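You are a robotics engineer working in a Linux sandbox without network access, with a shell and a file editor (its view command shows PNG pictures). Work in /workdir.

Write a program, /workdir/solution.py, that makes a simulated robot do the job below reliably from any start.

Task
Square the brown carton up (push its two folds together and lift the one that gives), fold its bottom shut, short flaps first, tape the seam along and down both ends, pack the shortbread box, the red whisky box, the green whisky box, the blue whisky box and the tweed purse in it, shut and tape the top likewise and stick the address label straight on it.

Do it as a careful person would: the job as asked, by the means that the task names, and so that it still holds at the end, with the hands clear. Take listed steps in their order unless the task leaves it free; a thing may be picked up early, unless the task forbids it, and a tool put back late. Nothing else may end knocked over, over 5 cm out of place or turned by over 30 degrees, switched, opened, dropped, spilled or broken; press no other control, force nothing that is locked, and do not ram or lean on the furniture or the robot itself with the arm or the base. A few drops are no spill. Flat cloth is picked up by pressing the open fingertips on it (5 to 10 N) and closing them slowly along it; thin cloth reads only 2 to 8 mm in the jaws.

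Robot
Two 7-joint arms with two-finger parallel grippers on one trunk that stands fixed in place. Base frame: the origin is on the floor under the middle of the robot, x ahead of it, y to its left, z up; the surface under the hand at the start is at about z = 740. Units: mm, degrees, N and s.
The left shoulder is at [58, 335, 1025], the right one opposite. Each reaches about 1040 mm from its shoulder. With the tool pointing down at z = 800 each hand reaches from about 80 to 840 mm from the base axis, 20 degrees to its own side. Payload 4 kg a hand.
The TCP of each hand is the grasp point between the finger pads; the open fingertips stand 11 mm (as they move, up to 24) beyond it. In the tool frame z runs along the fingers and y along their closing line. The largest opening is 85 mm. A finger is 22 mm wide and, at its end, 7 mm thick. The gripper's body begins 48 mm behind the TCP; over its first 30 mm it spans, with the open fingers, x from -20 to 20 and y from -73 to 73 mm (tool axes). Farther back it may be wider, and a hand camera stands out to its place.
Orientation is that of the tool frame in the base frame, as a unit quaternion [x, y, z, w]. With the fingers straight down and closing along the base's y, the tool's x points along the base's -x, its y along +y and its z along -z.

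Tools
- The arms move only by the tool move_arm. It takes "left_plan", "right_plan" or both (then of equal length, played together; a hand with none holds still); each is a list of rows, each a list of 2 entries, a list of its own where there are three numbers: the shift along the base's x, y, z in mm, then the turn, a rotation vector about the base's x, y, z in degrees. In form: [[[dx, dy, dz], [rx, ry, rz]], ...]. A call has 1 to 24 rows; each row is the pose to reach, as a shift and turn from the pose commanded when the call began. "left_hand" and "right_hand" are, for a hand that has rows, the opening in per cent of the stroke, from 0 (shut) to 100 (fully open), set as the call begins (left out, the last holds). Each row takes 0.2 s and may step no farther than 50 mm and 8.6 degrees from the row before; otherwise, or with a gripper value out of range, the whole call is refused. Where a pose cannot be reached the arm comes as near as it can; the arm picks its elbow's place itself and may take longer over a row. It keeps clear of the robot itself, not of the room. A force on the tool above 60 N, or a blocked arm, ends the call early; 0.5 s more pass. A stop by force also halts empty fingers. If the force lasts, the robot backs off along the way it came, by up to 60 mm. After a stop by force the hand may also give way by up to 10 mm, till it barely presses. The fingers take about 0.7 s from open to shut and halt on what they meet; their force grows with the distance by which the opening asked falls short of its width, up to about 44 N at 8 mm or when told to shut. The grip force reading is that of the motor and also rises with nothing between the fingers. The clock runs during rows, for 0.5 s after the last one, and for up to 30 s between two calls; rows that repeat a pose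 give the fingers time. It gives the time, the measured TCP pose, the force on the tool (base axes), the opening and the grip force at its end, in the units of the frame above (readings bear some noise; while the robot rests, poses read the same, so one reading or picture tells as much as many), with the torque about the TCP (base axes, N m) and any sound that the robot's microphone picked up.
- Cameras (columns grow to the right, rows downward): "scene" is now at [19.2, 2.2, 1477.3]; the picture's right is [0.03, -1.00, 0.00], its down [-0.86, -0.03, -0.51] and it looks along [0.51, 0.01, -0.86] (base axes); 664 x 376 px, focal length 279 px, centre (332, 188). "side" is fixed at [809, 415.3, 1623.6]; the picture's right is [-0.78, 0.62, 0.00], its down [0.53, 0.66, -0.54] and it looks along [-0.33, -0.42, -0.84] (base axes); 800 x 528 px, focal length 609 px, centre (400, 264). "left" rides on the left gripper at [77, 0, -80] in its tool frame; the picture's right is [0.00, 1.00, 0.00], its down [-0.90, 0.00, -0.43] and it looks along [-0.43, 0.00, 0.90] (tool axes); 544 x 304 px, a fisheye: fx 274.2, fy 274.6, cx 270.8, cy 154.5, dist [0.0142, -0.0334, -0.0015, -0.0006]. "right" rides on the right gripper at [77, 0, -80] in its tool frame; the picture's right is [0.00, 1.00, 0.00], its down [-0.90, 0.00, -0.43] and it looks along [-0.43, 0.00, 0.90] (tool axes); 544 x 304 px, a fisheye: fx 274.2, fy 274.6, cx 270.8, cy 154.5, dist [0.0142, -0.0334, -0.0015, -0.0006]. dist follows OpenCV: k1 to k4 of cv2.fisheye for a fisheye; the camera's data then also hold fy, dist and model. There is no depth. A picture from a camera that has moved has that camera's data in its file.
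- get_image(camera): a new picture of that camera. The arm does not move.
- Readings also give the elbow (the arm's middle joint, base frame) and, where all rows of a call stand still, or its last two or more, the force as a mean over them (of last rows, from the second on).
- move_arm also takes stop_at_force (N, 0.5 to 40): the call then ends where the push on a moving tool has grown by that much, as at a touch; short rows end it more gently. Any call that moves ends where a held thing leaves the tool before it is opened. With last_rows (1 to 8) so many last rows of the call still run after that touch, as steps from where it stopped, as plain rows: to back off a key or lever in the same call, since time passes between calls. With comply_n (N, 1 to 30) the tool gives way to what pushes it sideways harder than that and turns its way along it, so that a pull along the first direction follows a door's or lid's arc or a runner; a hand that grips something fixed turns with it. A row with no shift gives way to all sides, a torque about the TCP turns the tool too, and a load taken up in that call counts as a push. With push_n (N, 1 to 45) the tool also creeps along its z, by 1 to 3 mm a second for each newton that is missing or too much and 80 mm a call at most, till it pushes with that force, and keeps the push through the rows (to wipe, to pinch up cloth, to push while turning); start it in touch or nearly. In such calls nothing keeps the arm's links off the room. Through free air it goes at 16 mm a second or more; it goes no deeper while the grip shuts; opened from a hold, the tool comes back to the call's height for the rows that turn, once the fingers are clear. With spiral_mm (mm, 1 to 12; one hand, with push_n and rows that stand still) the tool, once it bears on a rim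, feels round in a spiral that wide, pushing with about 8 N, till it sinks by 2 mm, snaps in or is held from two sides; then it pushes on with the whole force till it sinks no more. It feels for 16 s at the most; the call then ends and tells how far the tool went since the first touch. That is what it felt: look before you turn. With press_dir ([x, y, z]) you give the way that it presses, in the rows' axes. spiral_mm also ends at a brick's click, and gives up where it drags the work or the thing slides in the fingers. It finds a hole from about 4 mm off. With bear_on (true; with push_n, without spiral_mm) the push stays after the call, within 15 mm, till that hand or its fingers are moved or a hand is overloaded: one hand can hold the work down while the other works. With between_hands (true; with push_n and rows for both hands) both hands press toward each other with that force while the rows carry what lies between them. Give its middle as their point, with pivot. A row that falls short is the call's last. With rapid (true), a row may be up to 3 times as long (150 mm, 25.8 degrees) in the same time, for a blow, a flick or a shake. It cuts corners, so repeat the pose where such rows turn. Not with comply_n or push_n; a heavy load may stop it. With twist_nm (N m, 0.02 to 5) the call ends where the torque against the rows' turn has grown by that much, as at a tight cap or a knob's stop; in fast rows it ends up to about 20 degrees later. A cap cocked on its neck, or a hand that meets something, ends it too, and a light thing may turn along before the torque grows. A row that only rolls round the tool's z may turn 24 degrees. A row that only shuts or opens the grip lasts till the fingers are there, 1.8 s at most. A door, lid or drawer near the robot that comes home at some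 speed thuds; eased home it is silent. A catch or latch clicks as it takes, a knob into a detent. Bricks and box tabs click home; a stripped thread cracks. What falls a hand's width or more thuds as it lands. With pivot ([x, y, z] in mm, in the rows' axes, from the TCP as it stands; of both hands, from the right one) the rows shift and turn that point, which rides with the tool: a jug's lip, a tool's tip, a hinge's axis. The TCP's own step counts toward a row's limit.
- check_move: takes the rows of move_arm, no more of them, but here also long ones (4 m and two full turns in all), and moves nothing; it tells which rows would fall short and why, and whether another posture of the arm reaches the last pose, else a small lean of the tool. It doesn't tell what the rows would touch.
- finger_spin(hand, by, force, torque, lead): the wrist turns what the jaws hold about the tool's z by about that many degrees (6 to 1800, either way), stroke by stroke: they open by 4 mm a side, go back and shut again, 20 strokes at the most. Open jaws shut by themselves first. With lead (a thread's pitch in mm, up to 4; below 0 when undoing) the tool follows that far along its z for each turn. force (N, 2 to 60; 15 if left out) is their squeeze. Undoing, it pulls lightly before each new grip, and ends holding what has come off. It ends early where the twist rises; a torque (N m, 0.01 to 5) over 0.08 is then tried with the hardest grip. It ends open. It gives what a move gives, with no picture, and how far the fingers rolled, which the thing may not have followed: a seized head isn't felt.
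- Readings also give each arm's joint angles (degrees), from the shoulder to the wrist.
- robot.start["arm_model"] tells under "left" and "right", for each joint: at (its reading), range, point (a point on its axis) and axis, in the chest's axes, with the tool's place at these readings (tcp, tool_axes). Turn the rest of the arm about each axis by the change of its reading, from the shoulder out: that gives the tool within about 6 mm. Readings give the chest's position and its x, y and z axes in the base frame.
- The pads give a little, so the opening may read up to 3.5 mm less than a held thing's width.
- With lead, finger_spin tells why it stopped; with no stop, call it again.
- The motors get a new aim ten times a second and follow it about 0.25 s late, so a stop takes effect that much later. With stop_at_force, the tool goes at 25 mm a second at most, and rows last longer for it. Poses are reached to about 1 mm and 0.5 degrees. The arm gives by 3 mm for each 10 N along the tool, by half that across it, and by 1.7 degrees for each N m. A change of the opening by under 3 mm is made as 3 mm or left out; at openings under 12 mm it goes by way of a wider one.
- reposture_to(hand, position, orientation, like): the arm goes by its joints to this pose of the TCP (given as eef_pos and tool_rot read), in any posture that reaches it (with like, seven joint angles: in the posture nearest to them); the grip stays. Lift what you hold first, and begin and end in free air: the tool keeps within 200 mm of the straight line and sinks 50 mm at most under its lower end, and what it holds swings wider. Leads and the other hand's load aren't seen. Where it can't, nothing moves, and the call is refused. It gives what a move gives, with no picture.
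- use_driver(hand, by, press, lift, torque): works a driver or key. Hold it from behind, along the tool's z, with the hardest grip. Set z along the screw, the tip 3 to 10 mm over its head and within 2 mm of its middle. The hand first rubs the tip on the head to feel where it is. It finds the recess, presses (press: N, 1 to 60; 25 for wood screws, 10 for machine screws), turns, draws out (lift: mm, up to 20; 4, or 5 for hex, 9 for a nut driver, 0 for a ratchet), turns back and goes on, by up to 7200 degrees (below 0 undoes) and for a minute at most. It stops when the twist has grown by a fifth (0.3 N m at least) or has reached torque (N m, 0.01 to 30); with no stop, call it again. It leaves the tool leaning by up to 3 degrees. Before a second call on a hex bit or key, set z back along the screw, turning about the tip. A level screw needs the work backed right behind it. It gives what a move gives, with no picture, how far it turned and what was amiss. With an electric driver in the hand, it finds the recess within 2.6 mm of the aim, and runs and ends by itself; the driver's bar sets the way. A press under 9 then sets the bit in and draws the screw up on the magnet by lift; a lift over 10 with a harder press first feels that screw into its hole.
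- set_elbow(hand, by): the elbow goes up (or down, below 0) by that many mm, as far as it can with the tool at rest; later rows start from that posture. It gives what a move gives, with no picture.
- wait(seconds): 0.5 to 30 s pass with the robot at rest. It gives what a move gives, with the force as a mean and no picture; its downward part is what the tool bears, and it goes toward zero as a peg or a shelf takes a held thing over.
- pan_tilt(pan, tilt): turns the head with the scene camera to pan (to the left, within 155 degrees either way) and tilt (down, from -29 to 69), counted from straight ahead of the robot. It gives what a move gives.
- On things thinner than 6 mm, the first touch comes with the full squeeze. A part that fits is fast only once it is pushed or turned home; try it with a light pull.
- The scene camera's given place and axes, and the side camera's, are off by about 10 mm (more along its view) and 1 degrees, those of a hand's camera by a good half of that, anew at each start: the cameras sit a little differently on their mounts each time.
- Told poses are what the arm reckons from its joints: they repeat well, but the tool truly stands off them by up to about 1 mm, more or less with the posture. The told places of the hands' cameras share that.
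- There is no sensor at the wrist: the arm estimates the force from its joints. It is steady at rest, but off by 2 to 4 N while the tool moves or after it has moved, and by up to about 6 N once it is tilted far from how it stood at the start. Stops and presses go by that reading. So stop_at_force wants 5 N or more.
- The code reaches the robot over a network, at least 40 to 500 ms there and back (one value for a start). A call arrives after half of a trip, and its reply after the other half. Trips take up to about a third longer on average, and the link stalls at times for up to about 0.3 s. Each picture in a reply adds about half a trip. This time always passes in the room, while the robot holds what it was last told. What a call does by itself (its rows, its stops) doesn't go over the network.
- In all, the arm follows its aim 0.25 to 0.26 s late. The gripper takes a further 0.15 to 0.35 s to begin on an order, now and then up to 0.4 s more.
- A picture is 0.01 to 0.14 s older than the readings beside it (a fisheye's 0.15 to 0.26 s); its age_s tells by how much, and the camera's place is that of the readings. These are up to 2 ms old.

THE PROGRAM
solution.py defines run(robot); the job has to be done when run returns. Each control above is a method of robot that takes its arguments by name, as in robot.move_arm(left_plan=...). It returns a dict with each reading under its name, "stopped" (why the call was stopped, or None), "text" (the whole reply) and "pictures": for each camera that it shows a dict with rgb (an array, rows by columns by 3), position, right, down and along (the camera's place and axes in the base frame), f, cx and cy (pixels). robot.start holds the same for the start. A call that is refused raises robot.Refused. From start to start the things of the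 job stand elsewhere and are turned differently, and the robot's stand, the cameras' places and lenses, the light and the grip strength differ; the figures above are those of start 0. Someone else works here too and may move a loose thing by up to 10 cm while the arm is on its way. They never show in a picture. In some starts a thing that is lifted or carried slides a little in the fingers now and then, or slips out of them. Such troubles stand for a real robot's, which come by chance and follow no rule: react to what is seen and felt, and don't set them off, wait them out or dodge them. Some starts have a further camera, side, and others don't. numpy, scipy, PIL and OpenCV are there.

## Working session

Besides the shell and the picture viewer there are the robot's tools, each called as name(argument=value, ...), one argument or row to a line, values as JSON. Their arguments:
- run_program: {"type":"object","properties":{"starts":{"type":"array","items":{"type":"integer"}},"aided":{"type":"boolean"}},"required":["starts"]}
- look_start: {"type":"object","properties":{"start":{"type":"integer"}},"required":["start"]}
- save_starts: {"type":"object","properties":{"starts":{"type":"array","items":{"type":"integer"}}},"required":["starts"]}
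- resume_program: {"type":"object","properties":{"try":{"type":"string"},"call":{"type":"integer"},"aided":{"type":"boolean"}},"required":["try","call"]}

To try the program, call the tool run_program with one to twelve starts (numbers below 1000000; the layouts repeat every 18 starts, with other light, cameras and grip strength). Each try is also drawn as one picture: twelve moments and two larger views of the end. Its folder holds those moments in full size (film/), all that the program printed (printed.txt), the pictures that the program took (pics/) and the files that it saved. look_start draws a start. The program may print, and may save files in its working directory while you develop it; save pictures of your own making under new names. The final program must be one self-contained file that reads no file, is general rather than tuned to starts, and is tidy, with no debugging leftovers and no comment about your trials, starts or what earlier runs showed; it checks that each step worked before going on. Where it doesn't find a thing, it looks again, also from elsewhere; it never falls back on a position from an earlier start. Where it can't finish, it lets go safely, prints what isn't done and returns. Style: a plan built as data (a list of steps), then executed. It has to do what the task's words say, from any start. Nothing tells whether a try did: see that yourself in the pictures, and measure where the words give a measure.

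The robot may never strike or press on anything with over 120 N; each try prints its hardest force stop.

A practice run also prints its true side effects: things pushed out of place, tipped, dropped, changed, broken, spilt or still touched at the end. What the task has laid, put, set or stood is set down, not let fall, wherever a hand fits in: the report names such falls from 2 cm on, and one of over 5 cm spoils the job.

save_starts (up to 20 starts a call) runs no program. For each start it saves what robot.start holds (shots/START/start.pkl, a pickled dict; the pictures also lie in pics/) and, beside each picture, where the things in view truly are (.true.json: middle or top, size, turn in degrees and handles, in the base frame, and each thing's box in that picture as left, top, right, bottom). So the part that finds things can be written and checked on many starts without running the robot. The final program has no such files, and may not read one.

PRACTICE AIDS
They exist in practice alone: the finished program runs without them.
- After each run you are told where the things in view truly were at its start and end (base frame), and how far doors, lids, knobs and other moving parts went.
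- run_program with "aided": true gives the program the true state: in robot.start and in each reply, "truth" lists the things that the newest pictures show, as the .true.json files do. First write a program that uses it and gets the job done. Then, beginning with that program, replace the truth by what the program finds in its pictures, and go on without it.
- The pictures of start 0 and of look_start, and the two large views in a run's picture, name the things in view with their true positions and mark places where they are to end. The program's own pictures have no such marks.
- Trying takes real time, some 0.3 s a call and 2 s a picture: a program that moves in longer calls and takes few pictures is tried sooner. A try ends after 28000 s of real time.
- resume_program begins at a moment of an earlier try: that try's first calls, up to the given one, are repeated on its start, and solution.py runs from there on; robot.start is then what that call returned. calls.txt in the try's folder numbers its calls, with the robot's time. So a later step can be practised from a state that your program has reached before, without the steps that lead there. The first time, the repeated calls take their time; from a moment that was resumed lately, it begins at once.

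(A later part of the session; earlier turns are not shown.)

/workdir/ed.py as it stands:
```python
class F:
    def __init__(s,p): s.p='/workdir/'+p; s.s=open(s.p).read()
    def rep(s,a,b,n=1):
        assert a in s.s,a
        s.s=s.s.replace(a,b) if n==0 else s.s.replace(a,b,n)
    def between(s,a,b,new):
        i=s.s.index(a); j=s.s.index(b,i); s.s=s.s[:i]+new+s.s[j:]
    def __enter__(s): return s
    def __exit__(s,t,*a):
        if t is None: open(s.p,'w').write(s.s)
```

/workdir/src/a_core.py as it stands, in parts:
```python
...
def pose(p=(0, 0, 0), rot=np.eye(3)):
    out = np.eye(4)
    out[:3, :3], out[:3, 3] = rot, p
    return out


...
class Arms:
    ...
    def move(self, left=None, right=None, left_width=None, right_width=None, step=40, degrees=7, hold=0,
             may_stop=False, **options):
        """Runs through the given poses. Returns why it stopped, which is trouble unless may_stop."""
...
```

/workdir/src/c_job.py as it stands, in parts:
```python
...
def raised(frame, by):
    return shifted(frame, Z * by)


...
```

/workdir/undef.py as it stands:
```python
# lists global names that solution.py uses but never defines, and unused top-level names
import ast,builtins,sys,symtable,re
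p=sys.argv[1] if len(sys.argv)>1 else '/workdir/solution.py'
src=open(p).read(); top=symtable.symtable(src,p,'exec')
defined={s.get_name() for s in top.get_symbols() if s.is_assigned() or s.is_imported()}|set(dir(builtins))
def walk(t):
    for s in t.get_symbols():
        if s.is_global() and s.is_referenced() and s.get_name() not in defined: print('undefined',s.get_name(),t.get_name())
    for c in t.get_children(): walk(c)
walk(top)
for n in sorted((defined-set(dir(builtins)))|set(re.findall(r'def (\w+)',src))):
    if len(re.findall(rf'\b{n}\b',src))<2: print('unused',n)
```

```bash
cd /workdir && cat src/b_vision.py; cat v/mock.txt | cut -c1-300; cat mock2.sh
```

```text
# ---------------------------------------------------------------- finding the things

class Senses(Arms):
    """Knows where the things are, from the pictures."""

    def __init__(self, robot):
        super().__init__(robot)
        self.mounts = {c: np.eye(4) for c in CAMERAS}  # how each camera sits off its told place
        self.gains = {c: np.ones(3) for c in CAMERAS}
        self.room = flat_pose(200, 0, 0)  # the middle of the table's front edge; till it is seen, as near as may be
        self.flat = self.carton = self.gun = self.label = self.in_hand = None
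        self.gun_home = self.gun_spot = None  # where the gun lay at first, and where it is to be put down
        self.label_spot = None  # where the label has been stuck on
        self.things = {}
        self.flaps = np.zeros((2, 2))  # of the bottom and the top, the angles of the short and the long flaps
        self.corner = 90
        self.missed = False  # whether the last look with the hands poised found nothing

    def view(self, camera, loaded=True):
        balls = []
        for h in HANDS:
            extra = [vec(*[(0, side * (self.width(h) / 2 + out), z, radius) for side in (1, -1)
                           for out, z, radius in ((5, 10, 19), (8, -12, 21), (22, -36, 25))])] + self.load[h] * loaded
            arm = np.c_[arm_balls(h, self.joints(h), extra)]
            balls += [arm[22:]] if h == camera else [arm[:10], arm[12:]]
        picture = self.robot.get_image(camera=camera)["pictures"][camera]
        return View(camera, picture, np.vstack(balls), self.mounts[camera], self.gains[camera])

    def look(self, loaded=True):
        return [self.view(camera, loaded) for camera in CAMERAS]

    def look_round(self, *pans):
        views = []
        for pan in (*pans, 0):
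            self.robot.pan_tilt(pan=pan, tilt=58)
            views.append(self.view("scene"))
        return views

    def look_from(self, target, *choices):
        """A view down on a target, by the hand and from the height, direction and slant that suit the arms best."""
        def paths(hand, height, yaw, slant=0.4):
            ahead = turn(Z, yaw * SIDE[hand]) @ X
            return {hand: [viewpoint(target + (Z - slant * ahead) * height, target, -ahead)]}

        (hand, path), = paths(*self.easiest(paths, *choices)).items()
        self.park(HANDS[hand == "left"])
        self.travel(hand, *path)
        return self.view(hand)

    def upper_flaps(self):
        """The angles of the short and the long flaps at the end that is up."""
        return self.flaps[int(self.carton[2, 2] > 0)]

    def top(self):
        """The middle of the upper face as it is with the flaps shut; x runs along the seam."""
        return flat_pose(*self.carton[:2, 3], wrap(yaw_of(self.carton), 180), self.carton[2, 3] + HALF[2] + CARD)

    def carton_at(self, place, skew=0, *bends):
        flaps = self.flaps[:, [1, 0, 1, 0]]
        flaps[int(place[2, 2] > 0), :len(bends)] += bends
        return carton_shape(place, flaps, self.corner + skew)

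    def others(self, name):
        """The blocks of everything that may hide this thing."""
        shapes = {n: box_shape(n, place) for n, place in self.things.items()}
        if self.carton is not None:
            shapes["carton"] = self.carton_at(self.carton)
        if self.gun is not None and self.in_hand is None:
            shapes["tape gun"] = {None: gun_blocks(self.gun)}
        if self.label is not None:
            shapes["label"] = label_shape(self.label)
        return [b for n, shape in shapes.items() if n != name for b in blocks_of(shape)]

    def locate(self, name, views, shape_at, guesses, spread=(), step=12):
        """The best fit of a shape from any of the guesses: its place and further parameters, or None."""
        best, least = None, 0.55
        for guess in guesses:
            if least > 0.8 and norm((guess - best[0])[:3, 3]) + norm(difference(guess, best[0])[1]) < 15:
                break
            values, share, doubt = fit(views, lambda v: shape_at(moved(guess, v), *v[3:]), (20, 20, 10, *spread),
                                       self.others(name), step=step)
            self.note(name, moved(guess, values), values, share, doubt)
            if share > least and doubt[:3].max() < 5:
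                best, least = (moved(guess, values), values[3:]), share + 0.05
        return best

    def note(self, *args):
        pass

    def anywhere(self, views, shape_at, rest, period=360):
        """Likely places of a thing that rests like this on the free part of the table."""
        return search(views, shape_at, self.room @ pose(280 * X) @ rest, (288, 480), range(0, period, 12), 12, 4)

    def find(self, name, shape_at, old, within, spread=(), rests=()):
        """Looks for a thing near its old place, and then from elsewhere and everywhere.

        With within, the hands are poised for it and stay so; the thing may then have moved by that much."""
        views = self.look()
        for attempt in range(4):
            guesses = [old] + search(views, shape_at, old, (120, 120), range(-48, 49, 12), count=4)
            if attempt > 1:
                for rest in rests or [pose(Z * (old[2, 3] - TABLE), old[:3, :3])]:
                    guesses += self.anywhere([views[1], views[-1]], shape_at, rest)
            found = self.locate(name, views, shape_at, guesses, spread)
            if within:
                self.missed = not found and not self.missed
                found = found or (old, np.zeros(len(spread)))
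                if self.missed or sum(norm(d) for d in difference(old, found[0])) > within:
                    old[:] = found[0]
                    raise Moved(f"the {name} has moved")
            if found:
                return found
            free = [h for h in HANDS if not self.load[h]]
            self.park(*free)
            views = self.look_round(20 * (-1) ** attempt) + [self.view(h) for h in HANDS]
            if attempt:
                views.append(self.look_from(old[:3, 3], free, (260 + 40 * attempt, 190), (0, -45, 45)))
        raise Trouble(f"the {name} is not to be seen")

    def find_flat(self, within=None):
        self.flat = self.find("flat carton", flat_shape, self.flat, within)[0]

    def find_gun(self, within=None):
        self.gun = self.find("tape gun", gun_shape, self.gun, within, rests=GUN_RESTS)[0]

    def find_label(self, within=None):
        self.label = self.find("label", label_shape, self.label, within)[0]

    def find_thing(self, name, within=None):
        self.things[name] = self.find(name, lambda place: box_shape(name, place), self.things[name], within)[0]

    def find_carton(self, within=None):
        self.carton, values = self.find("carton", self.carton_at, self.carton, within, (2, 10, 10, 10, 10))
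        self.corner += values[0]

    def find_held_gun(self):
        def grip(v):
            return pose((v[1], 0, v[2])) @ self.in_hand @ pose(rot=turn(Y, v[0]))

        views, tool, fits = self.look(loaded=False), self.tool("right"), []
        for guess in vec((0, 0, 0), (-12, -6, 0), (0, -20, 0), (-25, -10, 0), (-45, -15, 0)):
            values, share, doubt = fit(views, lambda v: gun_shape(tool @ inv(grip(guess + v))), (8, 5, 2),
                                       self.others("tape gun"), step=6)
            self.note("held gun", tool @ inv(grip(guess + values)), guess + values, share, doubt)
            fits.append((share - 0.04 * guess.any(), grip(guess + values)))
            if share > 0.7:
                break
        self.in_hand = max(fits, key=lambda f: f[0])[1]
        self.load["right"] = [gun_balls(self.in_hand)]

    def find_held_label(self):
        def grip(v):
            return pose((-48, 22, 0)) @ inv(moved(pose((-48, 22, 0)), v)) @ self.label_grip

        def shape_of(v):
            return label_shape(self.tool("right") @ inv(grip(v)) @ pose(rot=turn(X, v[3])), 26 + v[4])

        values, share, _ = fit(self.look(loaded=False)[:2], shape_of, (4, 4, 8, 4, 8), [], step=6)
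        print("held label", values, round(100 * share))
        if share < 0.45:
            self.load["right"] = []
            raise Trouble("the label is not in the hand")
        self.label_grip = grip(values)

    def balance(self, views):
        """Evens out the cameras' colours, by the green of the table."""
        points = vec(*product(range(390, 700, 12), range(-700, 700, 12), [TABLE]))
        for camera in CAMERAS:
            rgb = np.concatenate([v.sample(v.rgb, points) for v in views if v.name == camera])
            green = (rgb[:, 1] - rgb[:, 0]) / (rgb.sum(1) + 30)
            gain = TABLE_COLOUR / np.median(rgb[green > np.percentile(green, 70)], 0)
            self.gains[camera] *= gain
            for view in views:
                view.rgb *= np.float32(gain if view.name == camera else 1)

    def first_sight(self, name, views, shape_at, height, period):
        for pan in (0, 20, -20):
            views = self.look_round(pan) + views if pan else views
            found = self.locate(name, views, shape_at, self.anywhere(views[:1], shape_at, pose(Z * height), period))
            if found:
                return found[0]
        raise Trouble(f"the {name} is not to be seen")

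    def calibrate(self, views):
        """Finds how the cameras sit on their mounts, from views of the flat carton."""
        def shape_of(v):
            for camera, change in zip(CAMERAS, v[3:].reshape(3, 6)):
                self.mounts[camera][:] = pose(change[:3], Rotation.from_rotvec(np.radians(change[3:])).as_matrix())
            return flat_shape(moved(self.flat, v))

        spread = [30, 30, 5] + [8, 8, 14, 0.8, 0.8, 0.8] + [4, 4, 8, 0.4, 0.4, 0.4] * 2
        values, share, doubt = fit(views, shape_of, spread, [], (40, 20, 8, 3, 3))
        shape_of(values)
        self.flat = moved(self.flat, values)
        self.note("flat carton", self.flat, values, share, doubt)
        if share < 0.7:
            raise Moved("the cameras disagree about the flat carton")

    def find_room(self, views):
        """Finds the table: its front by the edge, and its place along that by where the green lies."""
        def refined(room, *reaches):
            return moved(room, fit(views, lambda v: table_shape(moved(room, v)), (50, 15, 5), [], reaches, 30)[0])

        def green(room):
            strip = at(room, list(product(range(20, 251, 15), range(-1100, 1025, 10), [0])))
            return sum((v.sample(v.likeness("table"), strip) - 0.12).sum() for v in views)

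        front = refined(search(views, table_shape, flat_pose(300, 0, 0), (200, 0), range(-21, 22, 3), 20, 1)[0], 150, 60, 25)
        self.room = refined(max((front @ pose(Y * aside) for aside in range(-400, 401, 10)), key=green), 25, 10)

    def survey(self):
        self.park(*HANDS)
        views = self.look_round(25, -25)[::-1] + [self.view(h) for h in HANDS]
        self.balance(views)
        self.find_room(views)
        flat = self.first_sight("flat carton", views[:1], flat_shape, 0, 360)

        def slots(frame):
            lines = [at(frame, [(s, t, 11) for t in (-115, -100, -85, -70, 70, 85, 100, 115)]) for s in range(28, 53, 3)]
            light = [views[0].read(views[0].rgb, views[0].project(line)[None]).mean() for line in lines]
            return min(light[2:-2]) / (light[0] + light[-1])

        self.flat = min(flat, flat @ pose(SHORT * X, turn(Z, 180)), key=slots)
        views += [self.look_from(at(self.flat, X * SHORT / 2), [h], [height], yaws)
                  for h in HANDS for height, *yaws in ((320, 0), (200, 90), (280, 180, 165, -165))]
        self.park(*HANDS)
        self.calibrate(views)
        self.find_room(views)
        views = self.look_round(15, -15)[::-1] + [self.view(h) for h in HANDS]
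        self.gun = self.first_sight("tape gun", views, gun_shape, 29, 360)
        self.gun_home = self.gun_spot = self.gun.copy()
        label = self.first_sight("label", views, label_shape, 75, 180)
        self.label = moved(label, (0, 0, 180 * (label[:3, 0] @ self.room[:3, 0] < 0)))
        for name, size in GOODS.items():
            self.things[name] = self.first_sight(name, views, lambda place: box_shape(name, place), size[2] / 2, 180)

    def check_square(self):
        standing, self.carton = self.carton, None
        if not self.locate("carton", self.look(), self.carton_at, [standing, standing @ pose(25 * X)], (5,)):
            self.park(*HANDS)
            if self.locate("flat carton", self.look(), flat_shape, [self.flat]):
                raise Trouble("the carton has not opened")
        self.carton = standing
        self.find_carton()
        if abs(self.corner - 90) > 18:
            raise Trouble("the carton does not stand square")

    def check_flaps(self, short, long):
        """Makes sure that the upper flaps now stand at these angles rather than as before."""
        views, flaps, shares = self.look(), self.upper_flaps(), []
        before = flaps.copy()
        for flaps[:] in (before, (short, long)):
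            shares.append(fit(views, lambda v: self.carton_at(moved(self.carton, v), *v[3:]), (20, 20, 10, 2, 5, 5, 5, 5),
                              self.others("carton"))[1])
        print("flaps", np.round(100 * vec(*shares)))
        if shares[1] < shares[0] - 0.05:
            flaps[:] = before
            raise Trouble("the flaps have not stayed as they were bent")

    def tape_shown(self, views, along, height):
        """By how much the carton is more orange on the seam's line than beside it; nan if no view shows it."""
        walls, excess = blocks_of(self.carton_at(self.carton)), [np.nan]
        for view in views:
            on, beside = (view.sample(view.hues() @ np.float32((1, -1)), at(self.top(), list(product(
                [along], np.r_[asides, -asides], height + vec(-3, 0, 3)))), walls) for asides in (vec(6, 10, 14), vec(34, 39, 44)))
            if min(len(on), len(beside)) > 5:
                excess.append(np.median(on) - np.median(beside))
        return np.fmax.reduce(excess)

    def check_tape(self):
        self.check_flaps(90, 90)
        self.find_carton()
        self.grip(left=85, right=85)
        far_end = at(self.top(), (135, 0, -20))
        views = self.look() + [self.look_from(far_end, HANDS, [165], (180, 150, -150), (0.45, 0.3))]
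        marks = [*product([-116], (-42, -30, -18)), *product(range(-96, 97, 16), [5])]
        in_light = vec(*[self.tape_shown(views, *mark) for mark in marks])
        in_shade = vec(*[self.tape_shown(views, 116, height) for height in (-16, -24, -32)])
        print("tape", np.round(in_light), in_shade)
        if (in_light < 5).any() or in_shade.mean() < 1.6:
            raise Trouble("the tape does not cover the seam and both ends")

    def shows_colour(self, colour, points):
        """The share of these points at which the cameras see a colour."""
        walls = blocks_of(self.carton_at(self.carton))
        share = np.r_[0, *[v.sample(v.likeness(colour), points, walls) for v in self.look()]].mean()
        print(colour, round(100 * share))
        return share

    def check_label(self):
        self.label = self.label_spot
        self.park(*HANDS)
        self.find_carton()
        self.find_label()
        on_top = inv(self.top()) @ self.label
        print("label", on_top[:3, 3], wrap(yaw_of(on_top), 180))
        if abs(wrap(yaw_of(on_top), 180)) > 4:
            raise Trouble("the label is not straight")
#!/bin/bash
export OMP_NUM_THREADS=1 OPENBLAS_NUM_THREADS=1
(D=/tmp/mockA python mock.py 0 1 2 3 4 5 6 7 8 > /tmp/mA.txt 2>&1 &  D=/tmp/mockB python mock.py 9 10 11 12 13 14 15 16 17 > /tmp/mB.txt 2>&1; wait)
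cat /tmp/mA.txt /tmp/mB.txt | cut -c1-${1:-420}; cat /tmp/mockA/log.txt /tmp/mockB/log.txt > /tmp/mlog.txt
```

```bash
cd /workdir && cat src/dev.py; cat o.sh; ps aux | grep mock | head
```

```text
import json, pickle, os, traceback
from scipy import optimize
np.set_printoptions(precision=1, suppress=True, linewidth=170)
import builtins
say = builtins.print
def print(*a, **k): builtins.print(*a, **{**k, 'flush': True}, file=sys.stdout if MOCK else OUT)
import sys
MOCK = False
OUT = open('out.txt', 'w')
CFG = json.load(open('/workdir/dev.json'))


class Counting:
    def __init__(s, robot, n): s.r, s.n, s.start, s.Refused = robot, n, robot.start, robot.Refused
    def __getattr__(s, k):
        def call(**kw):
            r = getattr(s.r, k)(**kw)
            s.n += 1; s.last = r
            return r
        return call


def tr(reply):
    out = []
    for t in reply.get('truth', []):
        n = t['name']
        if CFG.get('goods') and n[:3] in ('sho', 'whi', 'twe') and t['centre'][2] > 700 and 'conn' not in n: out.append(f"{n[0]}{t['centre']}y{t['yaw']:.0f}t{t['tilt']}")
        if CFG.get('label') and 'label' in n: out.append(f"{n[:3]}{t['centre']}y{t['yaw']:.0f}t{t['tilt']}s{t['size']}")
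        if CFG.get('label'): continue
        if not (n.startswith('brown carton') or 'tape' in n): continue
        n = n.replace('brown carton', 'C').replace(' flap', '').replace('bottom', 'b').replace('top', 't')
        if 'now' in t:
            if n[-1] in CFG.get('flaps', 'b') or 'wall' in n: out.append(f"{n[2].upper()}{n[-1] if 'wall' not in n else 'w'}{t['now']:.0f}")
        elif n == 'C': out.append(f"C{t['centre']}y{t['yaw']:.0f}t{t['tilt']}")
        elif n == 'C inside': pass
        elif 'gun' in n: out.append(f"G{t['centre']}y{t['yaw']:.0f}t{t['tilt']}") if CFG.get('gun') else None
        else: out.append(str(t))
    return ' '.join(sorted(out)).replace('.0', '').replace(', ', ',')


def ints(v): return ','.join(str(int(round(x))) for x in v)


def report(s):
    l = s.state
    ex = [t.split('; the commanded')[0] for t in l['text'].split('\n') if t and not t.startswith(('time', 'left_', 'right_', 'chest', 'head', 'stops so')) and 'joints allow' not in t]
    line = f"{s.robot.n} " + ' '.join(f"{h[0]}{ints(l[h + '_eef_pos'])} F{ints(l[h + '_ft_force'])} w{l[h + '_grip_width']:.0f}" for h in HANDS) + ' ' + tr(l)
    LOG.write(line + ' ' + str(ex or '') + ' q ' + ints(s.joints('left')) + ' ' + ints(s.joints('right')) + '\n'); LOG.flush()
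    if ex and CFG.get('loud', 1): print(s.robot.n, [e[:110] for e in ex])


def snap(s, *cams):
    for c in cams:
        try: s.robot.get_image(camera=c)
        except s.robot.Refused: pass


Arms.report = report
Arms.snap = snap
_rate = Arms.rate
def rate(s, hand, path, **kw):
    q, c = _rate(s, hand, path, **kw)
    QUIET or LOG.write(f'  rate {hand} {c[0]:.0f}\n')
    return q, c
Arms.rate = rate
_route = Arms.route
def route(s, hand, goal):
    r = _route(s, hand, goal)
    if r is None:
        for q in (s.joints(hand), goal):
            c, rad = arm_balls(hand, q, s.load[hand]); D = np.array([distance_to([b], c) - rad for b in OWN_BODY + s.obstacles()])
            LOG.write(f'  NOROUTE {hand} q {ints(q)} gap {s.clearance(hand, q):.0f} static {D.min():.0f} at {np.unravel_index(D.argmin(), D.shape)}\n'.replace('np.int64', ''))
    return r
Arms.route = route
_easiest = Job.easiest
def easiest(s, paths_of, *choices, avoid=()):
    global QUIET
    QUIET = True
    r = sorted((round(s.awkwardness(paths_of(*c), avoid)), c) for c in product(*choices))
    QUIET = False
    LOG.write('  easiest ' + ' '.join(f"{a}:{[round(v) if isinstance(v, (float, np.floating)) else v for v in c]}".replace(' ', '') for a, c in r[:9]) + '\n')
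    return r[0][1]
Job.easiest = easiest
QUIET = False
SKIP = ('robot', 'state', 'obstacles', 'random')


def true_pose(name, T, j):
    get = lambda n: [t for t in T if t['name'] == n]
    for c in get('brown carton')[:1]:
        if name == 'flat carton': return flat_pose(*c['centre'][:2], c['yaw'])
        if name == 'carton':
            old = j.carton; new = pose(old[:3, 3], turn(Z, wrap(c['yaw'] - yaw_of(old), 180) * (abs(old[2, 0]) < .5)) @ old[:3, :3])
            n = new[:3, 1] * np.sign(new[:3, 1] @ (old[:3, 3] - c['centre']))
            new[:2, 3] = (c['centre'] + n * 76.5 + new[:3, 0] * 75 * cos(j.corner))[:2]; return new
    for c in get('red tape gun')[:name == 'tape gun']: return flat_pose(*c['centre'][:2], c['yaw']) @ pose((142, -51, 29))
    for c in get('address label')[:name == 'label']: return flat_pose(*c['centre'][:2], c['yaw'] + 90, 815)
    if name in GOODS:
        for t in [t for t in T if t['name'] in name and norm(j.things[name][:3, 3] - t['centre']) < 40][:1]: return flat_pose(*t['centre'][:2], t['yaw'])


SEEN = []
_view = Senses.view
def view(s, camera, loaded=True):
    v = _view(s, camera, loaded)
    if not MOCK: SEEN.append((camera, s.robot.last)); del SEEN[:-3]
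    return v
Senses.view = view
_look = Senses.look
def look(s, loaded=True):
    views = _look(s, loaded)
    tag = [f.name for f in traceback.extract_stack()][-3:-1]
    pics = {c: {**r['pictures'][c], 'rgb': cv2.imencode('.png', r['pictures'][c]['rgb'])[1]} for c, r in SEEN}
    pickle.dump(dict(tag=tag, pics=pics, truth=[t for c, r in SEEN for t in r.get('truth', [])], state={k: v for k, v in s.state.items() if k != 'pictures'},
                     job={k: v for k, v in s.__dict__.items() if k not in SKIP}), open(f'look_{s.robot.n:04d}.pkl', 'wb'))
    return views
Senses.look = look
NOTES = []
def note(s, name, place, values, share, doubt):
    NOTES.append((share, place)); LOG.write(f'  fit {s.robot.n} {name} {ints(place[:3, 3])} y{yaw_of(place):.0f} v{ints(values[:9])} {100 * share:.0f}% d{doubt[:3]}\n')
Senses.note = note
_fhg = Senses.find_held_gun
def fhg(s):
    NOTES.clear(); _fhg(s); a, b = difference(GUN_GRIP, s.in_hand); print(f'held {a[0]:.0f},{a[2]:.0f},{b[1]:.0f}d {100 * max(n[0] for n in NOTES):.0f}%')
Senses.find_held_gun = fhg
_find = Senses.find
def find(s, name, shape_at, old, within, spread=(), rests=()):
    NOTES.clear(); was = old.copy()
    try: return _find(s, name, shape_at, old, within, spread, rests)
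    finally:
        share, new = max(NOTES, key=lambda n: n[0]); T = true_pose(name, [t for c, r in SEEN for t in r.get('truth', [])], s)
        off = lambda a, b: np.r_[(a - b)[:2, 3], wrap(difference(b, a)[1][2], 180)]
        e = off(new, new if T is None else T)
        if share < .62 or norm(e) > 4.5 or norm(off(new, was)) > 14: print(f'[{s.robot.n} {name} {100 * share:.0f}% by {ints(off(new, was))} err {ints(e)}]', end=' ')
Senses.find = find
NAMES = 'survey square bottomup short1 crease lengthwise long1 tape1 onside upright spread pack1 pack2 pack3 pack4 pack5 shut2 place2 tape2 place3 label gunback check3'.split()
assert len(NAMES) == len(PLAN)


def traced(f):
    def g(job, *a):
        LOG.write(f'-- {f.__name__} {job.robot.n}\n')
        try: f(job, *a)
        except Exception as e: print('!!', job.robot.n, [f'{x.name}:{x.lineno}' for x in traceback.extract_tb(e.__traceback__)][1:3], end=' '); raise
    return g


def run(robot):
    global LOG
    LOG = open('log.txt', 'w', buffering=1)
    cv2.setNumThreads(1)
    job = Job(Counting(robot, CFG.get('call', 0)))
    first = 0
    if CFG.get('state'):
        job.__dict__.update(pickle.load(open(CFG['state'], 'rb')))
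        first = (NAMES + ['END']).index(CFG['from'])
    if CFG.get('pre'): exec(open(CFG['pre']).read(), {**globals(), 'job': job})
    for name, (step, *actions) in list(zip(NAMES + ['END'], PLAN + [('',)]))[first:]:
        pickle.dump({k: v for k, v in job.__dict__.items() if k not in SKIP}, open(f'st_{name}.pkl', 'wb'))
        print(f'\n== {name} from call {job.robot.n} t={job.state["time"]:.1f}'); LOG.write(f'== {name} {job.robot.n}\n')
        if name == CFG.get('stop'): break
        if not carry_out(job, name, [(traced(f), *a) for f, *a in actions]):
            say('FAILED', name); job.snap('side', 'scene'); carry_out(job, 'let go', [(Job.let_go,)], 2); break
    if CFG.get('post'): exec(open(CFG['post']).read(), {**globals(), 'job': job})
#!/bin/bash
# o.sh run[.start]: compact out.txt
r=${1%.*}; s='*'; [[ $1 == *.* ]] && s=${1#*.}
for d in runs/$(printf %03d $r)_start$s; do echo "### $d"; python - $d/out.txt <<'P'
import sys,re
t=open(sys.argv[1]).read()
t=re.sub(r'== (\w+) from call (\d+) t=\S+',r'|\1@\2',t)
t=re.sub(r'(wall [^\n]*\n)+',lambda m:'wall '+' '.join(l.split(' [')[0][5:].replace('.0 ',':',1).replace(' ','/') for l in m.group(0).strip().split('\n') if float(l.split()[2])>5.5 or abs(float(l.split()[1]))<114 or float(l.split()[3])>.6)+'\n',t)
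t=re.sub(r'\s+',' ',t).replace('[ ','[').replace('. ',' ').replace('.]',']')
print(t)
P
done
agent     9172  0.0  0.1   5260  4196 ?        S    07:08   0:00 /bin/bash ./mock2.sh 300
agent     9174  0.0  0.0   5260  1956 ?        S    07:08   0:00 /bin/bash ./mock2.sh 300
agent     9298  0.0  0.0   4320  2700 ?        S    07:08   0:00 grep mock
```

```bash
cd /workdir && cat src/b_fit.py; sleep 330; cat v/mock.txt
```

```text
# ---------------------------------------------------------------- shapes: blocks by colour

def carton_shape(place, flaps, corner=90):
    """flaps holds, for the bottom and the top, the angles of the four flaps, a long one first."""
    slant = SHORT / 2 * vec(cos(corner), -sin(corner), 0)
    folds = [-X * LONG / 2 - slant, X * LONG / 2 - slant, X * LONG / 2 + slant, -X * LONG / 2 + slant]
    plates = []
    for k, (a, b) in enumerate(zip(folds, folds[1:] + folds)):
        wall, half, height = place @ pose((a + b) / 2, axes(Z, b - a)), norm(b - a) / 2, HALF[2] - 3.5 * (k % 2)
        plates.append(block(wall, (-half, 0, -height), (half, CARD, height)))
        for end, angles in zip((-1, 1), flaps):
            hinge = wall @ pose(Z * end * height, turn(X, end * angles[k]))
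            tip = end * (FLAP + 2 * (k % 2))
            plates.append(block(hinge, (3.5 - half, 0, min(0, tip)), (half - 3.5, CARD, max(0, tip))))
    return {"card": plates}


def flat_shape(flat):
    """The upper layer of the flat carton, whose frame lies in the middle of the long wall beneath."""
    long, short = flat @ pose((40, 0, 11.5)), flat @ pose((40, 0, 11.5), turn(Y, -2))
    return {"card": [block(short, (-151, -47, -0.2), (0, 47, 0)), block(short, (-147.7, -125.7, -0.2), (0, 125.7, 0)),
                     block(long, (0, -50.5, -0.2), (221, 50.5, 0)), block(long, (0, -127, -0.2), (217.7, 127, 0))]}


def disc(frame, radius, half_height):
    half = vec(radius, radius * np.tan(np.radians(11.25)), half_height)
    return [block(frame @ pose(rot=turn(Z, 22.5 * k)), -half, half) for k in range(8)]


def gun_shape(gun):
    roll = gun @ pose((-104.2, 60, 0))
    return {"tape": disc(roll, 53.2, 24), None: [block(gun, (-60, -12, -29), (12, 40, 29))],
            "red": [block(gun, (-295, 23.5, -16), (-165, 45.5, 16)), *disc(roll @ pose(24 * Z), 38, 0.5)]}


GUN_RESTS = [pose(29 * Z), pose(12 * Z, turn(Y, -7) @ turn(X, 90)),  # on its back, an edge, its face, the other edge
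             pose(29 * Z, turn(X, 180)), pose(146 * Z, turn(Y, -21) @ turn(X, 270))]


def label_shape(label, droop=0):
    """The label's x runs along it. Held at its near end, it droops by this angle at the far one."""
    hinge, strips = label @ pose(-57 * X), []
    for length, part in ((24, 0), (24, 0.6), (24, 0.28), (42, 0.12)):
        hinge = hinge @ pose(rot=turn(Y, droop * part))
        strips.append(block(hinge, (0, -38, -0.2), (length, 38, 0.2)))
        hinge = hinge @ pose(length * X)
    return {"white": strips}


def table_shape(room):
    return {"table": [block(room, (7, -1105, -1), (705, 1025, 0))]}


def box_shape(name, place):
    half = vec(*GOODS[name]) / 2 - vec(4, 2.5, 5) * ("purse" in name)  # the purse's edges are round
    return {name.split()[0]: [block(place, -half, half)]}


def blocks_of(shape):
    return [b for blocks in shape.values() for b in blocks]


def edge_points(half, step):
    """Points along the edges of a block, in its own frame, and the edges' directions."""
    points, ways = [], []
    for k in np.flatnonzero(half > 3):
        n = int(np.ceil(2 * half[k] / step))
        for corner in product(*[(0,) if i == k else (-h, h) for i, h in enumerate(half)]):
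            points.append(corner + np.outer((2 * np.arange(n) + 1) / n - 1, half * np.eye(3)[k]))
            ways.append(np.tile(np.eye(3)[k], (n, 1)))
    return np.concatenate(points), np.concatenate(ways)


def meetings(blocks, eye, points):
    """For each block and point, the part of the way from eye to point at which the ray enters the block."""
    parts = np.full((len(blocks) + 1, len(points)), np.inf)
    for part, (into, half) in zip(parts, blocks):
        start, way = at(into, eye), (points - eye) @ into[:3, :3].T + 1e-9
        near = ((-np.sign(way) * half - start) / way).max(1)
        met = (near > 0) & (near < ((np.sign(way) * half - start) / way).min(1))
        part[met] = near[met]
    return parts


# ---------------------------------------------------------------- pictures

TABLE_COLOUR = vec(93, 110, 87)  # each camera's pictures are balanced to show the table like this
COLOURS = {  # excess of red and of blue over green, in per cent: a pale and a deep shade, and a tolerance
    "table": ((-1.5, -6.5), (-6, -8), 3), "card": ((9, -10), (17, -17.5), 3.3), "tape": ((18, -19), (21, -21), 4),
    "red": ((17, -4.5), (46, -5), 4.5), "green": ((-9, -13), (-21, -19), 4), "blue": ((-2.5, 7), (-9, 22), 5),
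    "shortbread": ((9, -17.5), (15, -28), 4), "tweed": ((3.8, -9), (4.5, -11), 2.5), "white": ((-0.5, 1.5), (2, -2.5), 4)}
AROUND = unit(vec(*[d for d in product((-1, 0, 1), repeat=3) if any(d)]))


class View:
    """A picture and its camera. The balls cover the robot, whose pixels are left out."""

    def __init__(self, name, picture, balls, mount, gain):
        self.name, self.mount, self.maps = name, mount, {}
        self.told = pose(picture["position"], axes(vec(*picture["along"]), vec(*picture["right"])))
        self.focal, self.centre = vec(picture["f"], picture.get("fy", picture["f"])), vec(picture["cx"], picture["cy"])
        self.fisheye = picture.get("dist")
        self.rgb = cv2.GaussianBlur(np.float32(picture["rgb"] * gain), (0, 0), 0.6)
        self.free = np.zeros(self.rgb.shape[:2], np.float32)
        self.free[3:-3, 3:-3] = 1
        for ball in balls[at(inv(self.told), balls[:, :3])[:, 2] > 0]:
            cv2.fillConvexPoly(self.free, cv2.convexHull(np.int32(self.project(ball[:3] + AROUND * ball[3]))), 0)

    @property
    def eye(self):
        return (self.told @ self.mount)[:3, 3]

    def project(self, points):
        p = at(inv(self.told @ self.mount), points)
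        aside = np.hypot(p[..., 0], p[..., 1]) + 1e-9
        if self.fisheye is None:
            scale = 1 / np.maximum(p[..., 2], aside / 20)
        else:
            angle = np.arctan2(aside, p[..., 2])
            scale = angle / aside * np.where(angle < 1.08, np.polyval([*self.fisheye[::-1], 1], angle ** 2), 1.2)
        return p[..., :2] * scale[..., None] * self.focal + self.centre - 0.5

    def read(self, image, pixels):
        return cv2.remap(image, np.float32(pixels), None, cv2.INTER_LINEAR)

    def sample(self, image, points, blocks=()):
        """What an image of this view holds at those of the points that neither the robot nor a block hides."""
        pixels = self.project(points)[None]
        return self.read(image, pixels)[(self.read(self.free, pixels) > 0.5) & (meetings(blocks, self.eye, points).min(0) > 1)]

    def hues(self):
        return 100 * (self.rgb[..., ::2] - self.rgb[..., 1:2]) / (self.rgb @ np.ones((3, 1), np.float32) + 40)

    def likeness(self, colour):
        """For each pixel, from 0 to 1, whether it has this colour, in light or in shade."""
        if colour not in self.maps:
            pale, deep, tolerance = (np.float32(v) for v in COLOURS[colour])
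            light, hue = self.rgb @ np.ones(3, np.float32), self.hues() - pale
            hue -= np.clip(hue @ (deep - pale) / norm(deep - pale) ** 2, 0, 1)[..., None] * (deep - pale)
            bright = np.clip((light - 380) / 100 if colour == "white" else light / 40, 0, 1)
            self.maps[colour] = bright / (1 + ((hue[..., 0] ** 2 + hue[..., 1] ** 2) / tolerance ** 2) ** 2)
        return self.maps[colour]

    def outline(self, shape, others, step):
        """Points where a colour of the shape ends in this view: their block, place in it, and outward direction."""
        blocks = blocks_of(shape)
        colours = np.array([str(c) for c, part in shape.items() for _ in part] + ["None"] * (len(others) + 1))
        found = []
        for k, (into, half) in enumerate(blocks):
            local, ways = edge_points(half, step)
            facing = np.sign(local) * at(into, self.eye) > half
            on_rim = ((facing & (ways == 0)).sum(1) == 1) & (colours[k] != "None")
            outward = unit(np.cross(local - at(into, self.eye), ways))
            outward *= np.sign((outward * local).sum(1))[:, None]
            found.append(np.c_[np.full(len(local), k), local, at(inv(into), local), outward @ into[:3, :3]][on_rim])
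        found = np.concatenate(found)
        index, points, outward = found[:, 0].astype(int), found[:, 4:7], found[:, 7:]
        pixel = norm(points - self.eye)[:, None] / self.focal[0]
        keep = self.read(self.free, self.project(points)[None])[0] > 0.5
        for aside in (-1.5, 0.1, 1, 2.5, 5):
            parts = meetings(blocks + others, self.eye, (points + outward * pixel * aside)[keep])
            same = (colours[parts.argmin(0)] == colours[index[keep]]) & np.isfinite(parts.min(0))
            keep[keep] = same if aside < 0 else ~same & ((parts.min(0) > 1) | (aside > 2))
        return index[keep], found[keep, 1:4], points[keep], outward[keep], colours[index[keep]]

    def edges(self, points, outward, colours, reach):
        """The pixels, within reach (mm) of these points, where their colours end; the normals; how clear each is."""
        pixels = self.project(points)
        normals = unit(self.project(points + 0.2 * outward) - pixels)
        span = np.clip(reach * self.focal[0] / norm(points - self.eye), 2.5, 45)
        steps = np.arange(-np.ceil(span.max()) - 5, np.ceil(span.max()) + 5.1, 0.5)
        lines = pixels[:, None] + normals[:, None] * steps[:, None]
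        beside = [lines + k * normals[:, None, ::-1] * (1, -1) for k in (-1.2, 0, 1.2)]
        tones = np.mean([self.read(self.rgb, b) for b in beside], 0)
        like = np.zeros(lines.shape[:2])
        for colour in set(colours):
            like[colours == colour] = np.mean([self.read(self.likeness(colour), b[colours == colour]) for b in beside], 0)
        like = ndimage.uniform_filter1d(like, 5, 1)
        change = np.roll(tones, -2, 1) - np.roll(tones, 2, 1)
        change = norm(change - 0.7 * change.mean(2, keepdims=True))
        faint = 2 + 0.06 * tones.mean(2)
        clear = np.maximum(0, np.roll(like, 5, 1) - 0.8 * np.roll(like, -5, 1)) * change / (change + faint)
        peak = (change >= np.roll(change, 1, 1)) & (change > np.roll(change, -1, 1))
        merit = clear * peak * np.maximum(0, 1 - (steps / span[:, None]) ** 4)
        rows, best = np.arange(len(points)), merit.argmax(1).clip(1, len(steps) - 2)
        before, top, after = (change[rows, best + k] for k in (-1, 0, 1))
        finer = np.clip(0.25 * (after - before) / (2 * top - before - after + 1e-9), -0.3, 0.3)
        return lines[rows, best] + normals * finer[:, None], normals, merit[rows, best]


def moved(place, by):
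    """A pose after a shift along x and y, and a turn on the spot."""
    return pose(place[:3, 3] + (by[0], by[1], 0), turn(Z, by[2]) @ place[:3, :3])


def fit(views, shape_of, spread, others, reaches=(20, 8, 3), step=12):
    """The parameters with which a shape's outline best meets the edges in the views.

    Also gives the share of the outline that was met, and how uncertain each parameter stays."""
    def misses(values):
        frames = inv(np.array([into for into, _ in blocks_of(shape_of(values))]))
        out = []
        for view, index, local, pixels, normals, blur, _ in marks:
            points = np.einsum("nij,nj->ni", frames[index, :3, :3], local) + frames[index, :3, 3]
            out.append(((view.project(points) - pixels) * normals).sum(1) / blur)
        return np.concatenate(out)

    values, spread = np.zeros(len(spread)), vec(*spread)
    for reach in reaches:
        shape, marks = shape_of(values), []
        for view in views:
            index, local, points, outward, colours = view.outline(shape, others, step)
            if len(index):
                pixels, normals, clear = view.edges(points, outward, colours, reach)
                blur = 0.5 + 0.6 * view.focal[0] / norm(points - view.eye)
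                marks.append((view, index, local, pixels, normals, blur, clear))
        if not marks:
            return values, 0, spread
        clear, miss = np.concatenate([m[-1] for m in marks]), misses(values)
        slopes = np.array([(misses(values + nudge) - miss) / 0.01 for nudge in 0.01 * np.eye(len(values))]).T
        change = 0 * values
        for tolerance in np.geomspace(reach, max(1, reach / 6), 8):
            weights = clear * (clear > 0.08) / (1 + ((miss + slopes @ change) / tolerance) ** 2) ** 2 / 3
            normal = slopes.T * weights @ slopes + np.diag(spread ** -2)
            change = -np.linalg.solve(normal, slopes.T * weights @ miss + values / spread ** 2)
        values = values + change
    met = (clear > 0.08) & (np.abs(misses(values)) < 2.5)
    return values, met.sum() / (len(met) + 5), np.sqrt(np.diag(inv(normal)))


def search(views, shape_at, centre, span, turns, step=10, count=3):
    """The places round a centre at which the views best show a shape's colours, and not around it."""
    shape, marks = shape_at(pose(rot=centre[:3, :3])), {}
    for colour in filter(None, shape):
        inner = np.concatenate([at(inv(into), edge_points(half, 20)[0] * np.maximum(0, 1 - 6 / half))
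                                for into, half in shape[colour]])
        inner = inner[np.unique(inner // 16, axis=0, return_index=True)[1]]
        covers = [b for other in shape if other != colour for b in shape[other]]
        inner = inner[meetings(covers, 1e4 * Z, inner).min(0) >= meetings(shape[colour], 1e4 * Z, inner).min(0)]
        ring = np.concatenate([inner + 30 * way for way in (X, -X, Y, -Y)])
        ring = ring[distance_to(blocks_of(shape), ring) > 12]
        mix = np.random.default_rng(0).permutation
        marks[colour] = np.r_[np.resize(mix(inner), (80, 3)), np.resize(mix(ring), (40, 3))]
    spots = centre[:3, 3] + vec(*product(*[np.arange(-s, s + 1, step) for s in span], [0]))
    scores = np.zeros((len(turns), len(spots)))
    for view, colour in product(views, marks):
        votes = (view.likeness(colour) - 0.5) * view.free
        for row, angle in zip(scores, turns):
            pixels = view.project(spots[:, None] + marks[colour] @ turn(Z, angle).T)
            row += view.read(votes, pixels) @ np.repeat((1, -0.7), (80, 40))
    places = []
    for _ in range(count):
        i, j = np.unravel_index(scores.argmax(), scores.shape)
        places.append(pose(spots[j], turn(Z, turns[i]) @ centre[:3, :3]))
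        scores[np.ix_(np.abs(vec(*turns) - turns[i]) < 25, norm(spots - spots[j]) < 35)] = -np.inf
    return places
0 t=1208 cpu=40  label{roomr=2@672b9/22}
1 t=1236 cpu=39  bottomup{Jr=3@230j4 roomr=12@230b7/8} tape1{Jr=3@535j4 roomr=5@525b9/8} tape2{roomr=11@525b2/26}
2 t=1203 cpu=38  upright{roomr=8@230b7/8}
3 t=1275 cpu=39  pack5{Jl=3@622j4 rooml=-5@622b4/22}
4 t=1276 cpu=40  square{Jl=3@120j4 roomr=10@117b1/8} bottomup{Jr=4@230j4} upright{roomr=12@230b7/8} pack1{rooml=-8@622b4/23} label{roomr=5@672b9/22}
5 t=1214 cpu=39  bottomup{Jr=2@230j4 roomr=-9@230b7/8} tape1{Jr=5@535j4 roomr=5@525b9/8} upright{Jr=-2@230j4 roomr=11@230b7/8} spread{Jr=0@298j4}
6 t=1184 cpu=39  bottomup{Jr=1@230j4}
7 t=1251 cpu=40  label{roomr=-31@672b9/22} check3{roomr=-26@-6b1/8}
8 t=1220 cpu=41  tape1{roomr=6@445b1/8} upright{roomr=12@230b7/9} pack1{roomr=12@622b1/8} pack5{rooml=-6@617b4/13} tape2{roomr=6@445b1/8} label{roomr=-26@672b9/22}
9 t=1213 cpu=41  pack1{rooml=8@622b9/22}
10 t=1211 cpu=38  tape1{roomr=5@525b2/26} tape2{roomr=7@525b2/26}
11 t=1200 cpu=39  bottomup{Jr=3@230j4} upright{Jr=5@230j4 roomr=8@230b7/8}
12 t=1216 cpu=38  upright{roomr=11@230b7/8} pack5{rooml=-1@622b9/23} label{roomr=-21@709b1/8} check3{roomr=-21@-6b1/8}
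13 t=1244 cpu=39  bottomup{Jr=0@230j4 roomr=4@230b7/8} upright{roomr=12@230b7/8} pack1{rooml=4@616b4/12} pack2{Jl=5@617j4}
14 t=1184 cpu=37  tape1{roomr=5@445b1/8} upright{roomr=6@230b7/9} pack5{rooml=-4@622b9/23} tape2{roomr=5@445b1/8} label{roomr=-26@672b9/22}
15 t=1219 cpu=40  bottomup{Jr=5@230j6} short1{Jr=5@298j6} tape1{roomr=2@445b1/8} pack1{rooml=-11@622b4/23} tape2{roomr=2@445b1/8} label{roomr=-28@709b1/8} check3{roomr=-28@-6b1/8}
16 t=1211 cpu=38  upright{roomr=9@230b7/8}
17 t=1219 cpu=38  bottomup{Jr=3@230j4 roomr=-15@230b7/21} upright{Jr=1@230j4 roomr=9@230b7/8} spread{Jr=2@298j4}
```

```bash
cd /workdir && cat mock.py; sed -n 705,711p src/c_job.py
```

```text
# mock.py [layouts...] : kinematic dry run of solution.py (dev build with truth)
import sys,json,pickle,os,io,contextlib,time
D=os.environ.get('D','/tmp/mock'); os.makedirs(D,exist_ok=True); os.chdir(D)
G={}; exec(compile(open('/workdir/solution.py').read(),'solution.py','exec'),G); globals().update({k:v for k,v in G.items() if not k.startswith('__')})
LAY=json.load(open('/workdir/layouts.json'))
class Mock:
    class Refused(Exception): pass
    def __init__(s,k):
        s.start=pickle.load(open(f'/workdir/shots/{k}/start.pkl','rb')); s.start['truth']=LAY[str(k)]['truth']
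        s.q={h:vec(*s.start[h+'_joint angles']) for h in HANDS}; s.w={h:85 for h in HANDS}; s.t=0; s.job=None; s.worst={}; s.step=''
        s.cmd={h:tool_at(h,s.q[h]) for h in HANDS}; s.start.update(s.reply())
    def reply(s,stopped=None):
        r={'stopped':stopped,'text':'','time':s.t,'pictures':{}}
        for h in HANDS:
            T=tool_at(h,s.q[h]); r.update({h+'_eef_pos':T[:3,3].tolist(),h+'_tool_rot':Rotation.from_matrix(T[:3,:3]).as_quat().tolist(),h+'_joint angles':s.q[h].tolist(),h+'_ft_force':[0,0,0],h+'_torque':[0,0,0],h+'_grip_width':s.w[h],h+'_gripper_force':20})
        return r
    def note(s,tracks):
        n=max(len(t) for t in tracks.values()); T={h:tracks.get(h,np.repeat(s.q[h][None],n,0)) for h in HANDS}
        B={h:arm_balls(h,T[h],s.job.load[h]) for h in HANDS}; w=s.worst.setdefault(s.step,{})
        def put(k,v,x=''):
            if v<w.get(k,1e9): w[k]=v; WH[s.step,k]=str([x.lineno for x in traceback.extract_stack() if x.filename=='solution.py'][0]-OFF)+x
        D=norm(B['left'][0][:,:,None]-B['right'][0][:,None])-B['left'][1][:,None]-B['right'][1]
        put('arms',min(D[:,:10].min(),D[:,:,:10].min())); put('hands',D[:,:22,:22].min())
        for h in tracks:
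            put('J'+h[0],joint_margin(T[h]).min(),'j%d'%(1+np.minimum(T[h]-LOW,HIGH-T[h]).min(0).argmin())); D=np.array([(distance_to([b],B[h][0])-B[h][1]).min(0) for b in s.job.fixed_blocks()[1:]+OWN_BODY]); put('room'+h[0],D.min(),'b%d/%d'%np.unravel_index(D.argmin(),D.shape))
            put('tab'+h[0],(B[h][0][:,:,2]-B[h][1]-TABLE)[:,np.r_[:10,12:len(HAND_BALLS)+10]].min())
    def move_arm(s,**kw):
        tr={}; miss=0
        for h in HANDS:
            if kw.get(h+'_hand') is not None: s.w[h]=max(kw[h+'_hand']*0.85,22*any(x.name=='take_gun' for x in traceback.extract_stack()))
            if h+'_plan' not in kw: continue
            rows=[pose(s.cmd[h][:3,3]+d,Rotation.from_rotvec(np.radians(r)).as_matrix()@s.cmd[h][:3,:3]) for d,r in kw[h+'_plan']]
            tr[h],m=follow(h,s.q[h],rows); s.q[h]=tr[h][-1]; s.cmd[h]=rows[-1]; miss=max(miss,m)
        s.t+=0.5+0.2*len(rows); s.note(tr); return s.reply('short' if miss>10 else None)
    def reposture_to(s,hand,position,orientation,like):
        q=vec(*like); s.note({hand:np.linspace(s.q[hand],q,20)}); s.t+=np.abs(q-s.q[hand]).max()/12; s.q[hand]=q; s.cmd[hand]=tool_at(hand,q); return s.reply()
    def wait(s,seconds): s.t+=seconds; return s.reply()
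    def get_image(s,camera): return {'pictures':{camera:{'rgb':np.zeros((4,4,3),np.uint8)}}}
    def pan_tilt(s,**k): return s.reply()
MOCKW={}; WH={}; OFF=open('/workdir/solution.py').read().split('# ---------------------------------------------------------------- the job')[0].count('\n')-2
def press_wall(s,along,height,pitch):
    s.roll((along+13*np.sign(along),height,pitch)); s.roll((along,height,pitch)); return along
Job.press_wall=press_wall
def survey(self):
    lay=LAY[str(K)]; self.room=np.array(lay['room']); get=lambda n:[t for t in lay['truth'] if t['name']==n]
    c=(get("brown carton")+[dict(centre=[506,77],yaw=-111)])[0]; self.flat=flat_pose(*c["centre"][:2],c["yaw"])
    g=get("red tape gun"); g=flat_pose(*g[0]["centre"][:2],g[0]["yaw"]) if g else self.room@pose((225,-290,0)); self.gun=np.array(lay['gun']) if 'gun' in lay else g@pose((142,-51,29))
    l=get("address label")[0]; self.label=flat_pose(*l["centre"][:2],l["yaw"]+90,815); w=sorted(get("whisky box"),key=lambda t:t.get("colour",0))
    self.things={n:flat_pose(*t["centre"][:2],t["yaw"],t["centre"][2]) for n,t in zip(GOODS,get("shortbread box")+w+get("tweed purse"))}
    self.gun_home=self.gun_spot=self.gun.copy(); self.park(*HANDS)
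    for h in HANDS:
        for way in ((320,0),(200,90),(280,180,165,-165)): self.look_from(at(self.flat,(75,0,0)),[h],way[:1],way[1:])
        self.park(h)
Senses.survey=survey; PLAN[0]=('',(survey,)); Senses.find=lambda s,n,sh,old,w,spread=(),rests=():(old,np.zeros(len(spread))); Senses.view=Senses.look=lambda *a,**k:[]
Senses.find_held_gun=Senses.find_held_label=lambda s:None; Senses.shows_colour=lambda *a:1
def check_tape(s): s.look_from(at(s.top(),(135,0,-20)),HANDS,[165],(180,150,-150),(.45,.3))
Senses.locate=lambda s,n,*a,**k:n=='carton'
SUB={Job.check_flaps:lambda *a:None,Job.check_tape:check_tape}
G['LOG']=open('log.txt','w'); G['MOCK']=True
VERB='-v' in sys.argv; only=[a[1:] for a in sys.argv if a[0]=='+']
for k in [int(a) for a in sys.argv[1:] if a.isdigit()] or range(18):
    m=Mock(k); job=Job(Counting(m,0)); m.job=job; out=''; t0=time.process_time()
    K=k
    for name,(_,*acts) in zip(NAMES,PLAN):
        m.step=name; G['LOG'].write(f'== {name}\n')
        try:
            with contextlib.redirect_stdout(G['LOG']): [SUB.get(f,f)(job,*args) for f,*args in acts]
        except Exception as e: out+=f' {name}: TROUBLE {e!r} {[f.lineno for f in traceback.extract_tb(e.__traceback__)][1:]}'; break
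    for name,w in m.worst.items():
        bad={a:f'{round(v)}@{WH[name,a]}' for a,v in w.items() if VERB and (not only or name in only) or v<{'h':-15,'J':5,'r':12,'a':5,'t':5}[a[0]]}
        if bad: out+=f' {name}{bad}'.replace("'",'').replace(': ','=').replace(',','')
    print(k,f't={m.t:.0f} cpu={time.process_time()-t0:.0f}',out,flush=True)
        self.move(left=[pads(44, 40, side), pads(44, 6, side)], step=20)
        self.move(left=pads(44, 2, side), hold=6, bear_on=True, **press)
        self.grip(right=14)
        self.move(right=laid @ pose((0, 0, -60)), step=6)
        self.move(right=raised(laid @ pose((0, 0, -90)), 60))
        for along in (*np.linspace(34, -50, 9), 52):
            self.move(left=[raised(self.aim["left"], 12), pads(along, 10, side), pads(along, 2, side)], step=10)
```

```bash
cd /workdir && python mk.py && sed -e 's/    for name,w in m.worst.items():/    print(job.label_spot[:3,3], yaw_of(job.label_spot), job.room[:3,3], DBG)\n    for name,w in m.worst.items():/' -e 's/^MOCKW={}/DBG=[]; MOCKW={}/' -e "s/        m.step=name; /        name=='gunback' and DBG.append([np.round(x) for x in forward('right',m.q['right'])[:4:]]+[m.q['right'].round()]); m.step=name; /" mock.py > /tmp/mock_d.py && python /tmp/mock_d.py 15; grep -n -A12 '== label' /tmp/mock/log.txt | cut -c1-200
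```

```text
[495.1 139.7 892.1] 135.0 [299.5 -13.5 740. ] [[array([ 549.,   10., 1029.]), array([[-1., -0., -0.],
       [-0.,  0.,  1.],
       [-0.,  1., -0.]]), array([ 391., -370., 1282.]), array([ 656., -246., 1168.]), array([ -7.,  52., -32.,  66., 141., -79.,  27.])]]
15 t=1219 cpu=38  bottomup{Jr=5@230j6} short1{Jr=5@298j6} tape1{roomr=2@445b1/8} pack1{rooml=-11@622b4/23} tape2{roomr=2@445b1/8} label{roomr=-28@709b1/8} check3{roomr=-28@-6b1/8}
512:== label
513-  easiest 24:[-20,1] 65:[-20,-1] 221:[-45,-1] 221:[-45,1] 253:[-30,1] 279:[-30,-1] 10001:[-60,-1] 10345:[-60,1]
514-  rate right 18
515-359 l614,258,894 F0,0,0 w85 r426,70,890 F0,0,0 w24   q -15,59,-37,52,11,91,123 -5,46,-67,124,-63,-27,73
516-  rate right 18
517-360 l614,258,894 F0,0,0 w85 r403,6,901 F0,0,0 w24   q -15,59,-37,52,11,91,123 0,31,-59,135,-56,-31,82
518-361 l614,258,894 F0,0,0 w85 r608,-110,858 F0,0,0 w24   q -15,59,-37,52,11,91,123 12,46,-38,116,-66,-58,96
519-362 l614,258,894 F0,0,0 w85 r676,-280,892 F0,0,0 w24   q -15,59,-37,52,11,91,123 26,64,-13,93,-79,-92,115
520-363 l614,258,894 F0,0,0 w85 r679,-284,821 F0,0,0 w24   q -15,59,-37,52,11,91,123 26,73,-12,89,-78,-91,110
521-364 l614,258,894 F0,0,0 w85 r709,-317,816 F0,0,0 w24   q -15,59,-37,52,11,91,123 23,74,-10,87,-74,-88,111
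522-365 l614,258,894 F0,0,0 w85 r709,-317,816 F0,0,0 w0   q -15,59,-37,52,11,91,123 23,74,-10,87,-74,-88,111
523-366 l614,258,894 F0,0,0 w85 r709,-317,896 F0,0,0 w0   q -15,59,-37,52,11,91,123 22,64,-11,92,-76,-87,117
524-  easiest 0:[180] 10000:[0]
```

```bash
cd /workdir && python - <<'P'
from ed import F
with F('src/c_job.py') as f:
    f.rep("self.move(right=raised(laid @ pose((0, 0, -90)), 60))","self.move(right=raised(low @ pose((0, 0, -90)), 50))")
P
python mk.py && python undef.py | grep -v LOG; python mock.py 7 12 15
```

```text
undefined self top
unused __getattr__
unused _easiest
unused optimize
unused os
7 t=1251 cpu=41  label{roomr=-31@672b9/22}
12 t=1216 cpu=40  upright{roomr=11@230b7/8} pack5{rooml=-1@622b9/23} label{roomr=-3@672b9/22}
15 t=1218 cpu=41  bottomup{Jr=5@230j6} short1{Jr=5@298j6} tape1{roomr=2@445b1/8} pack1{rooml=-11@622b4/23} tape2{roomr=2@445b1/8} label{roomr=-27@672b9/22}
```

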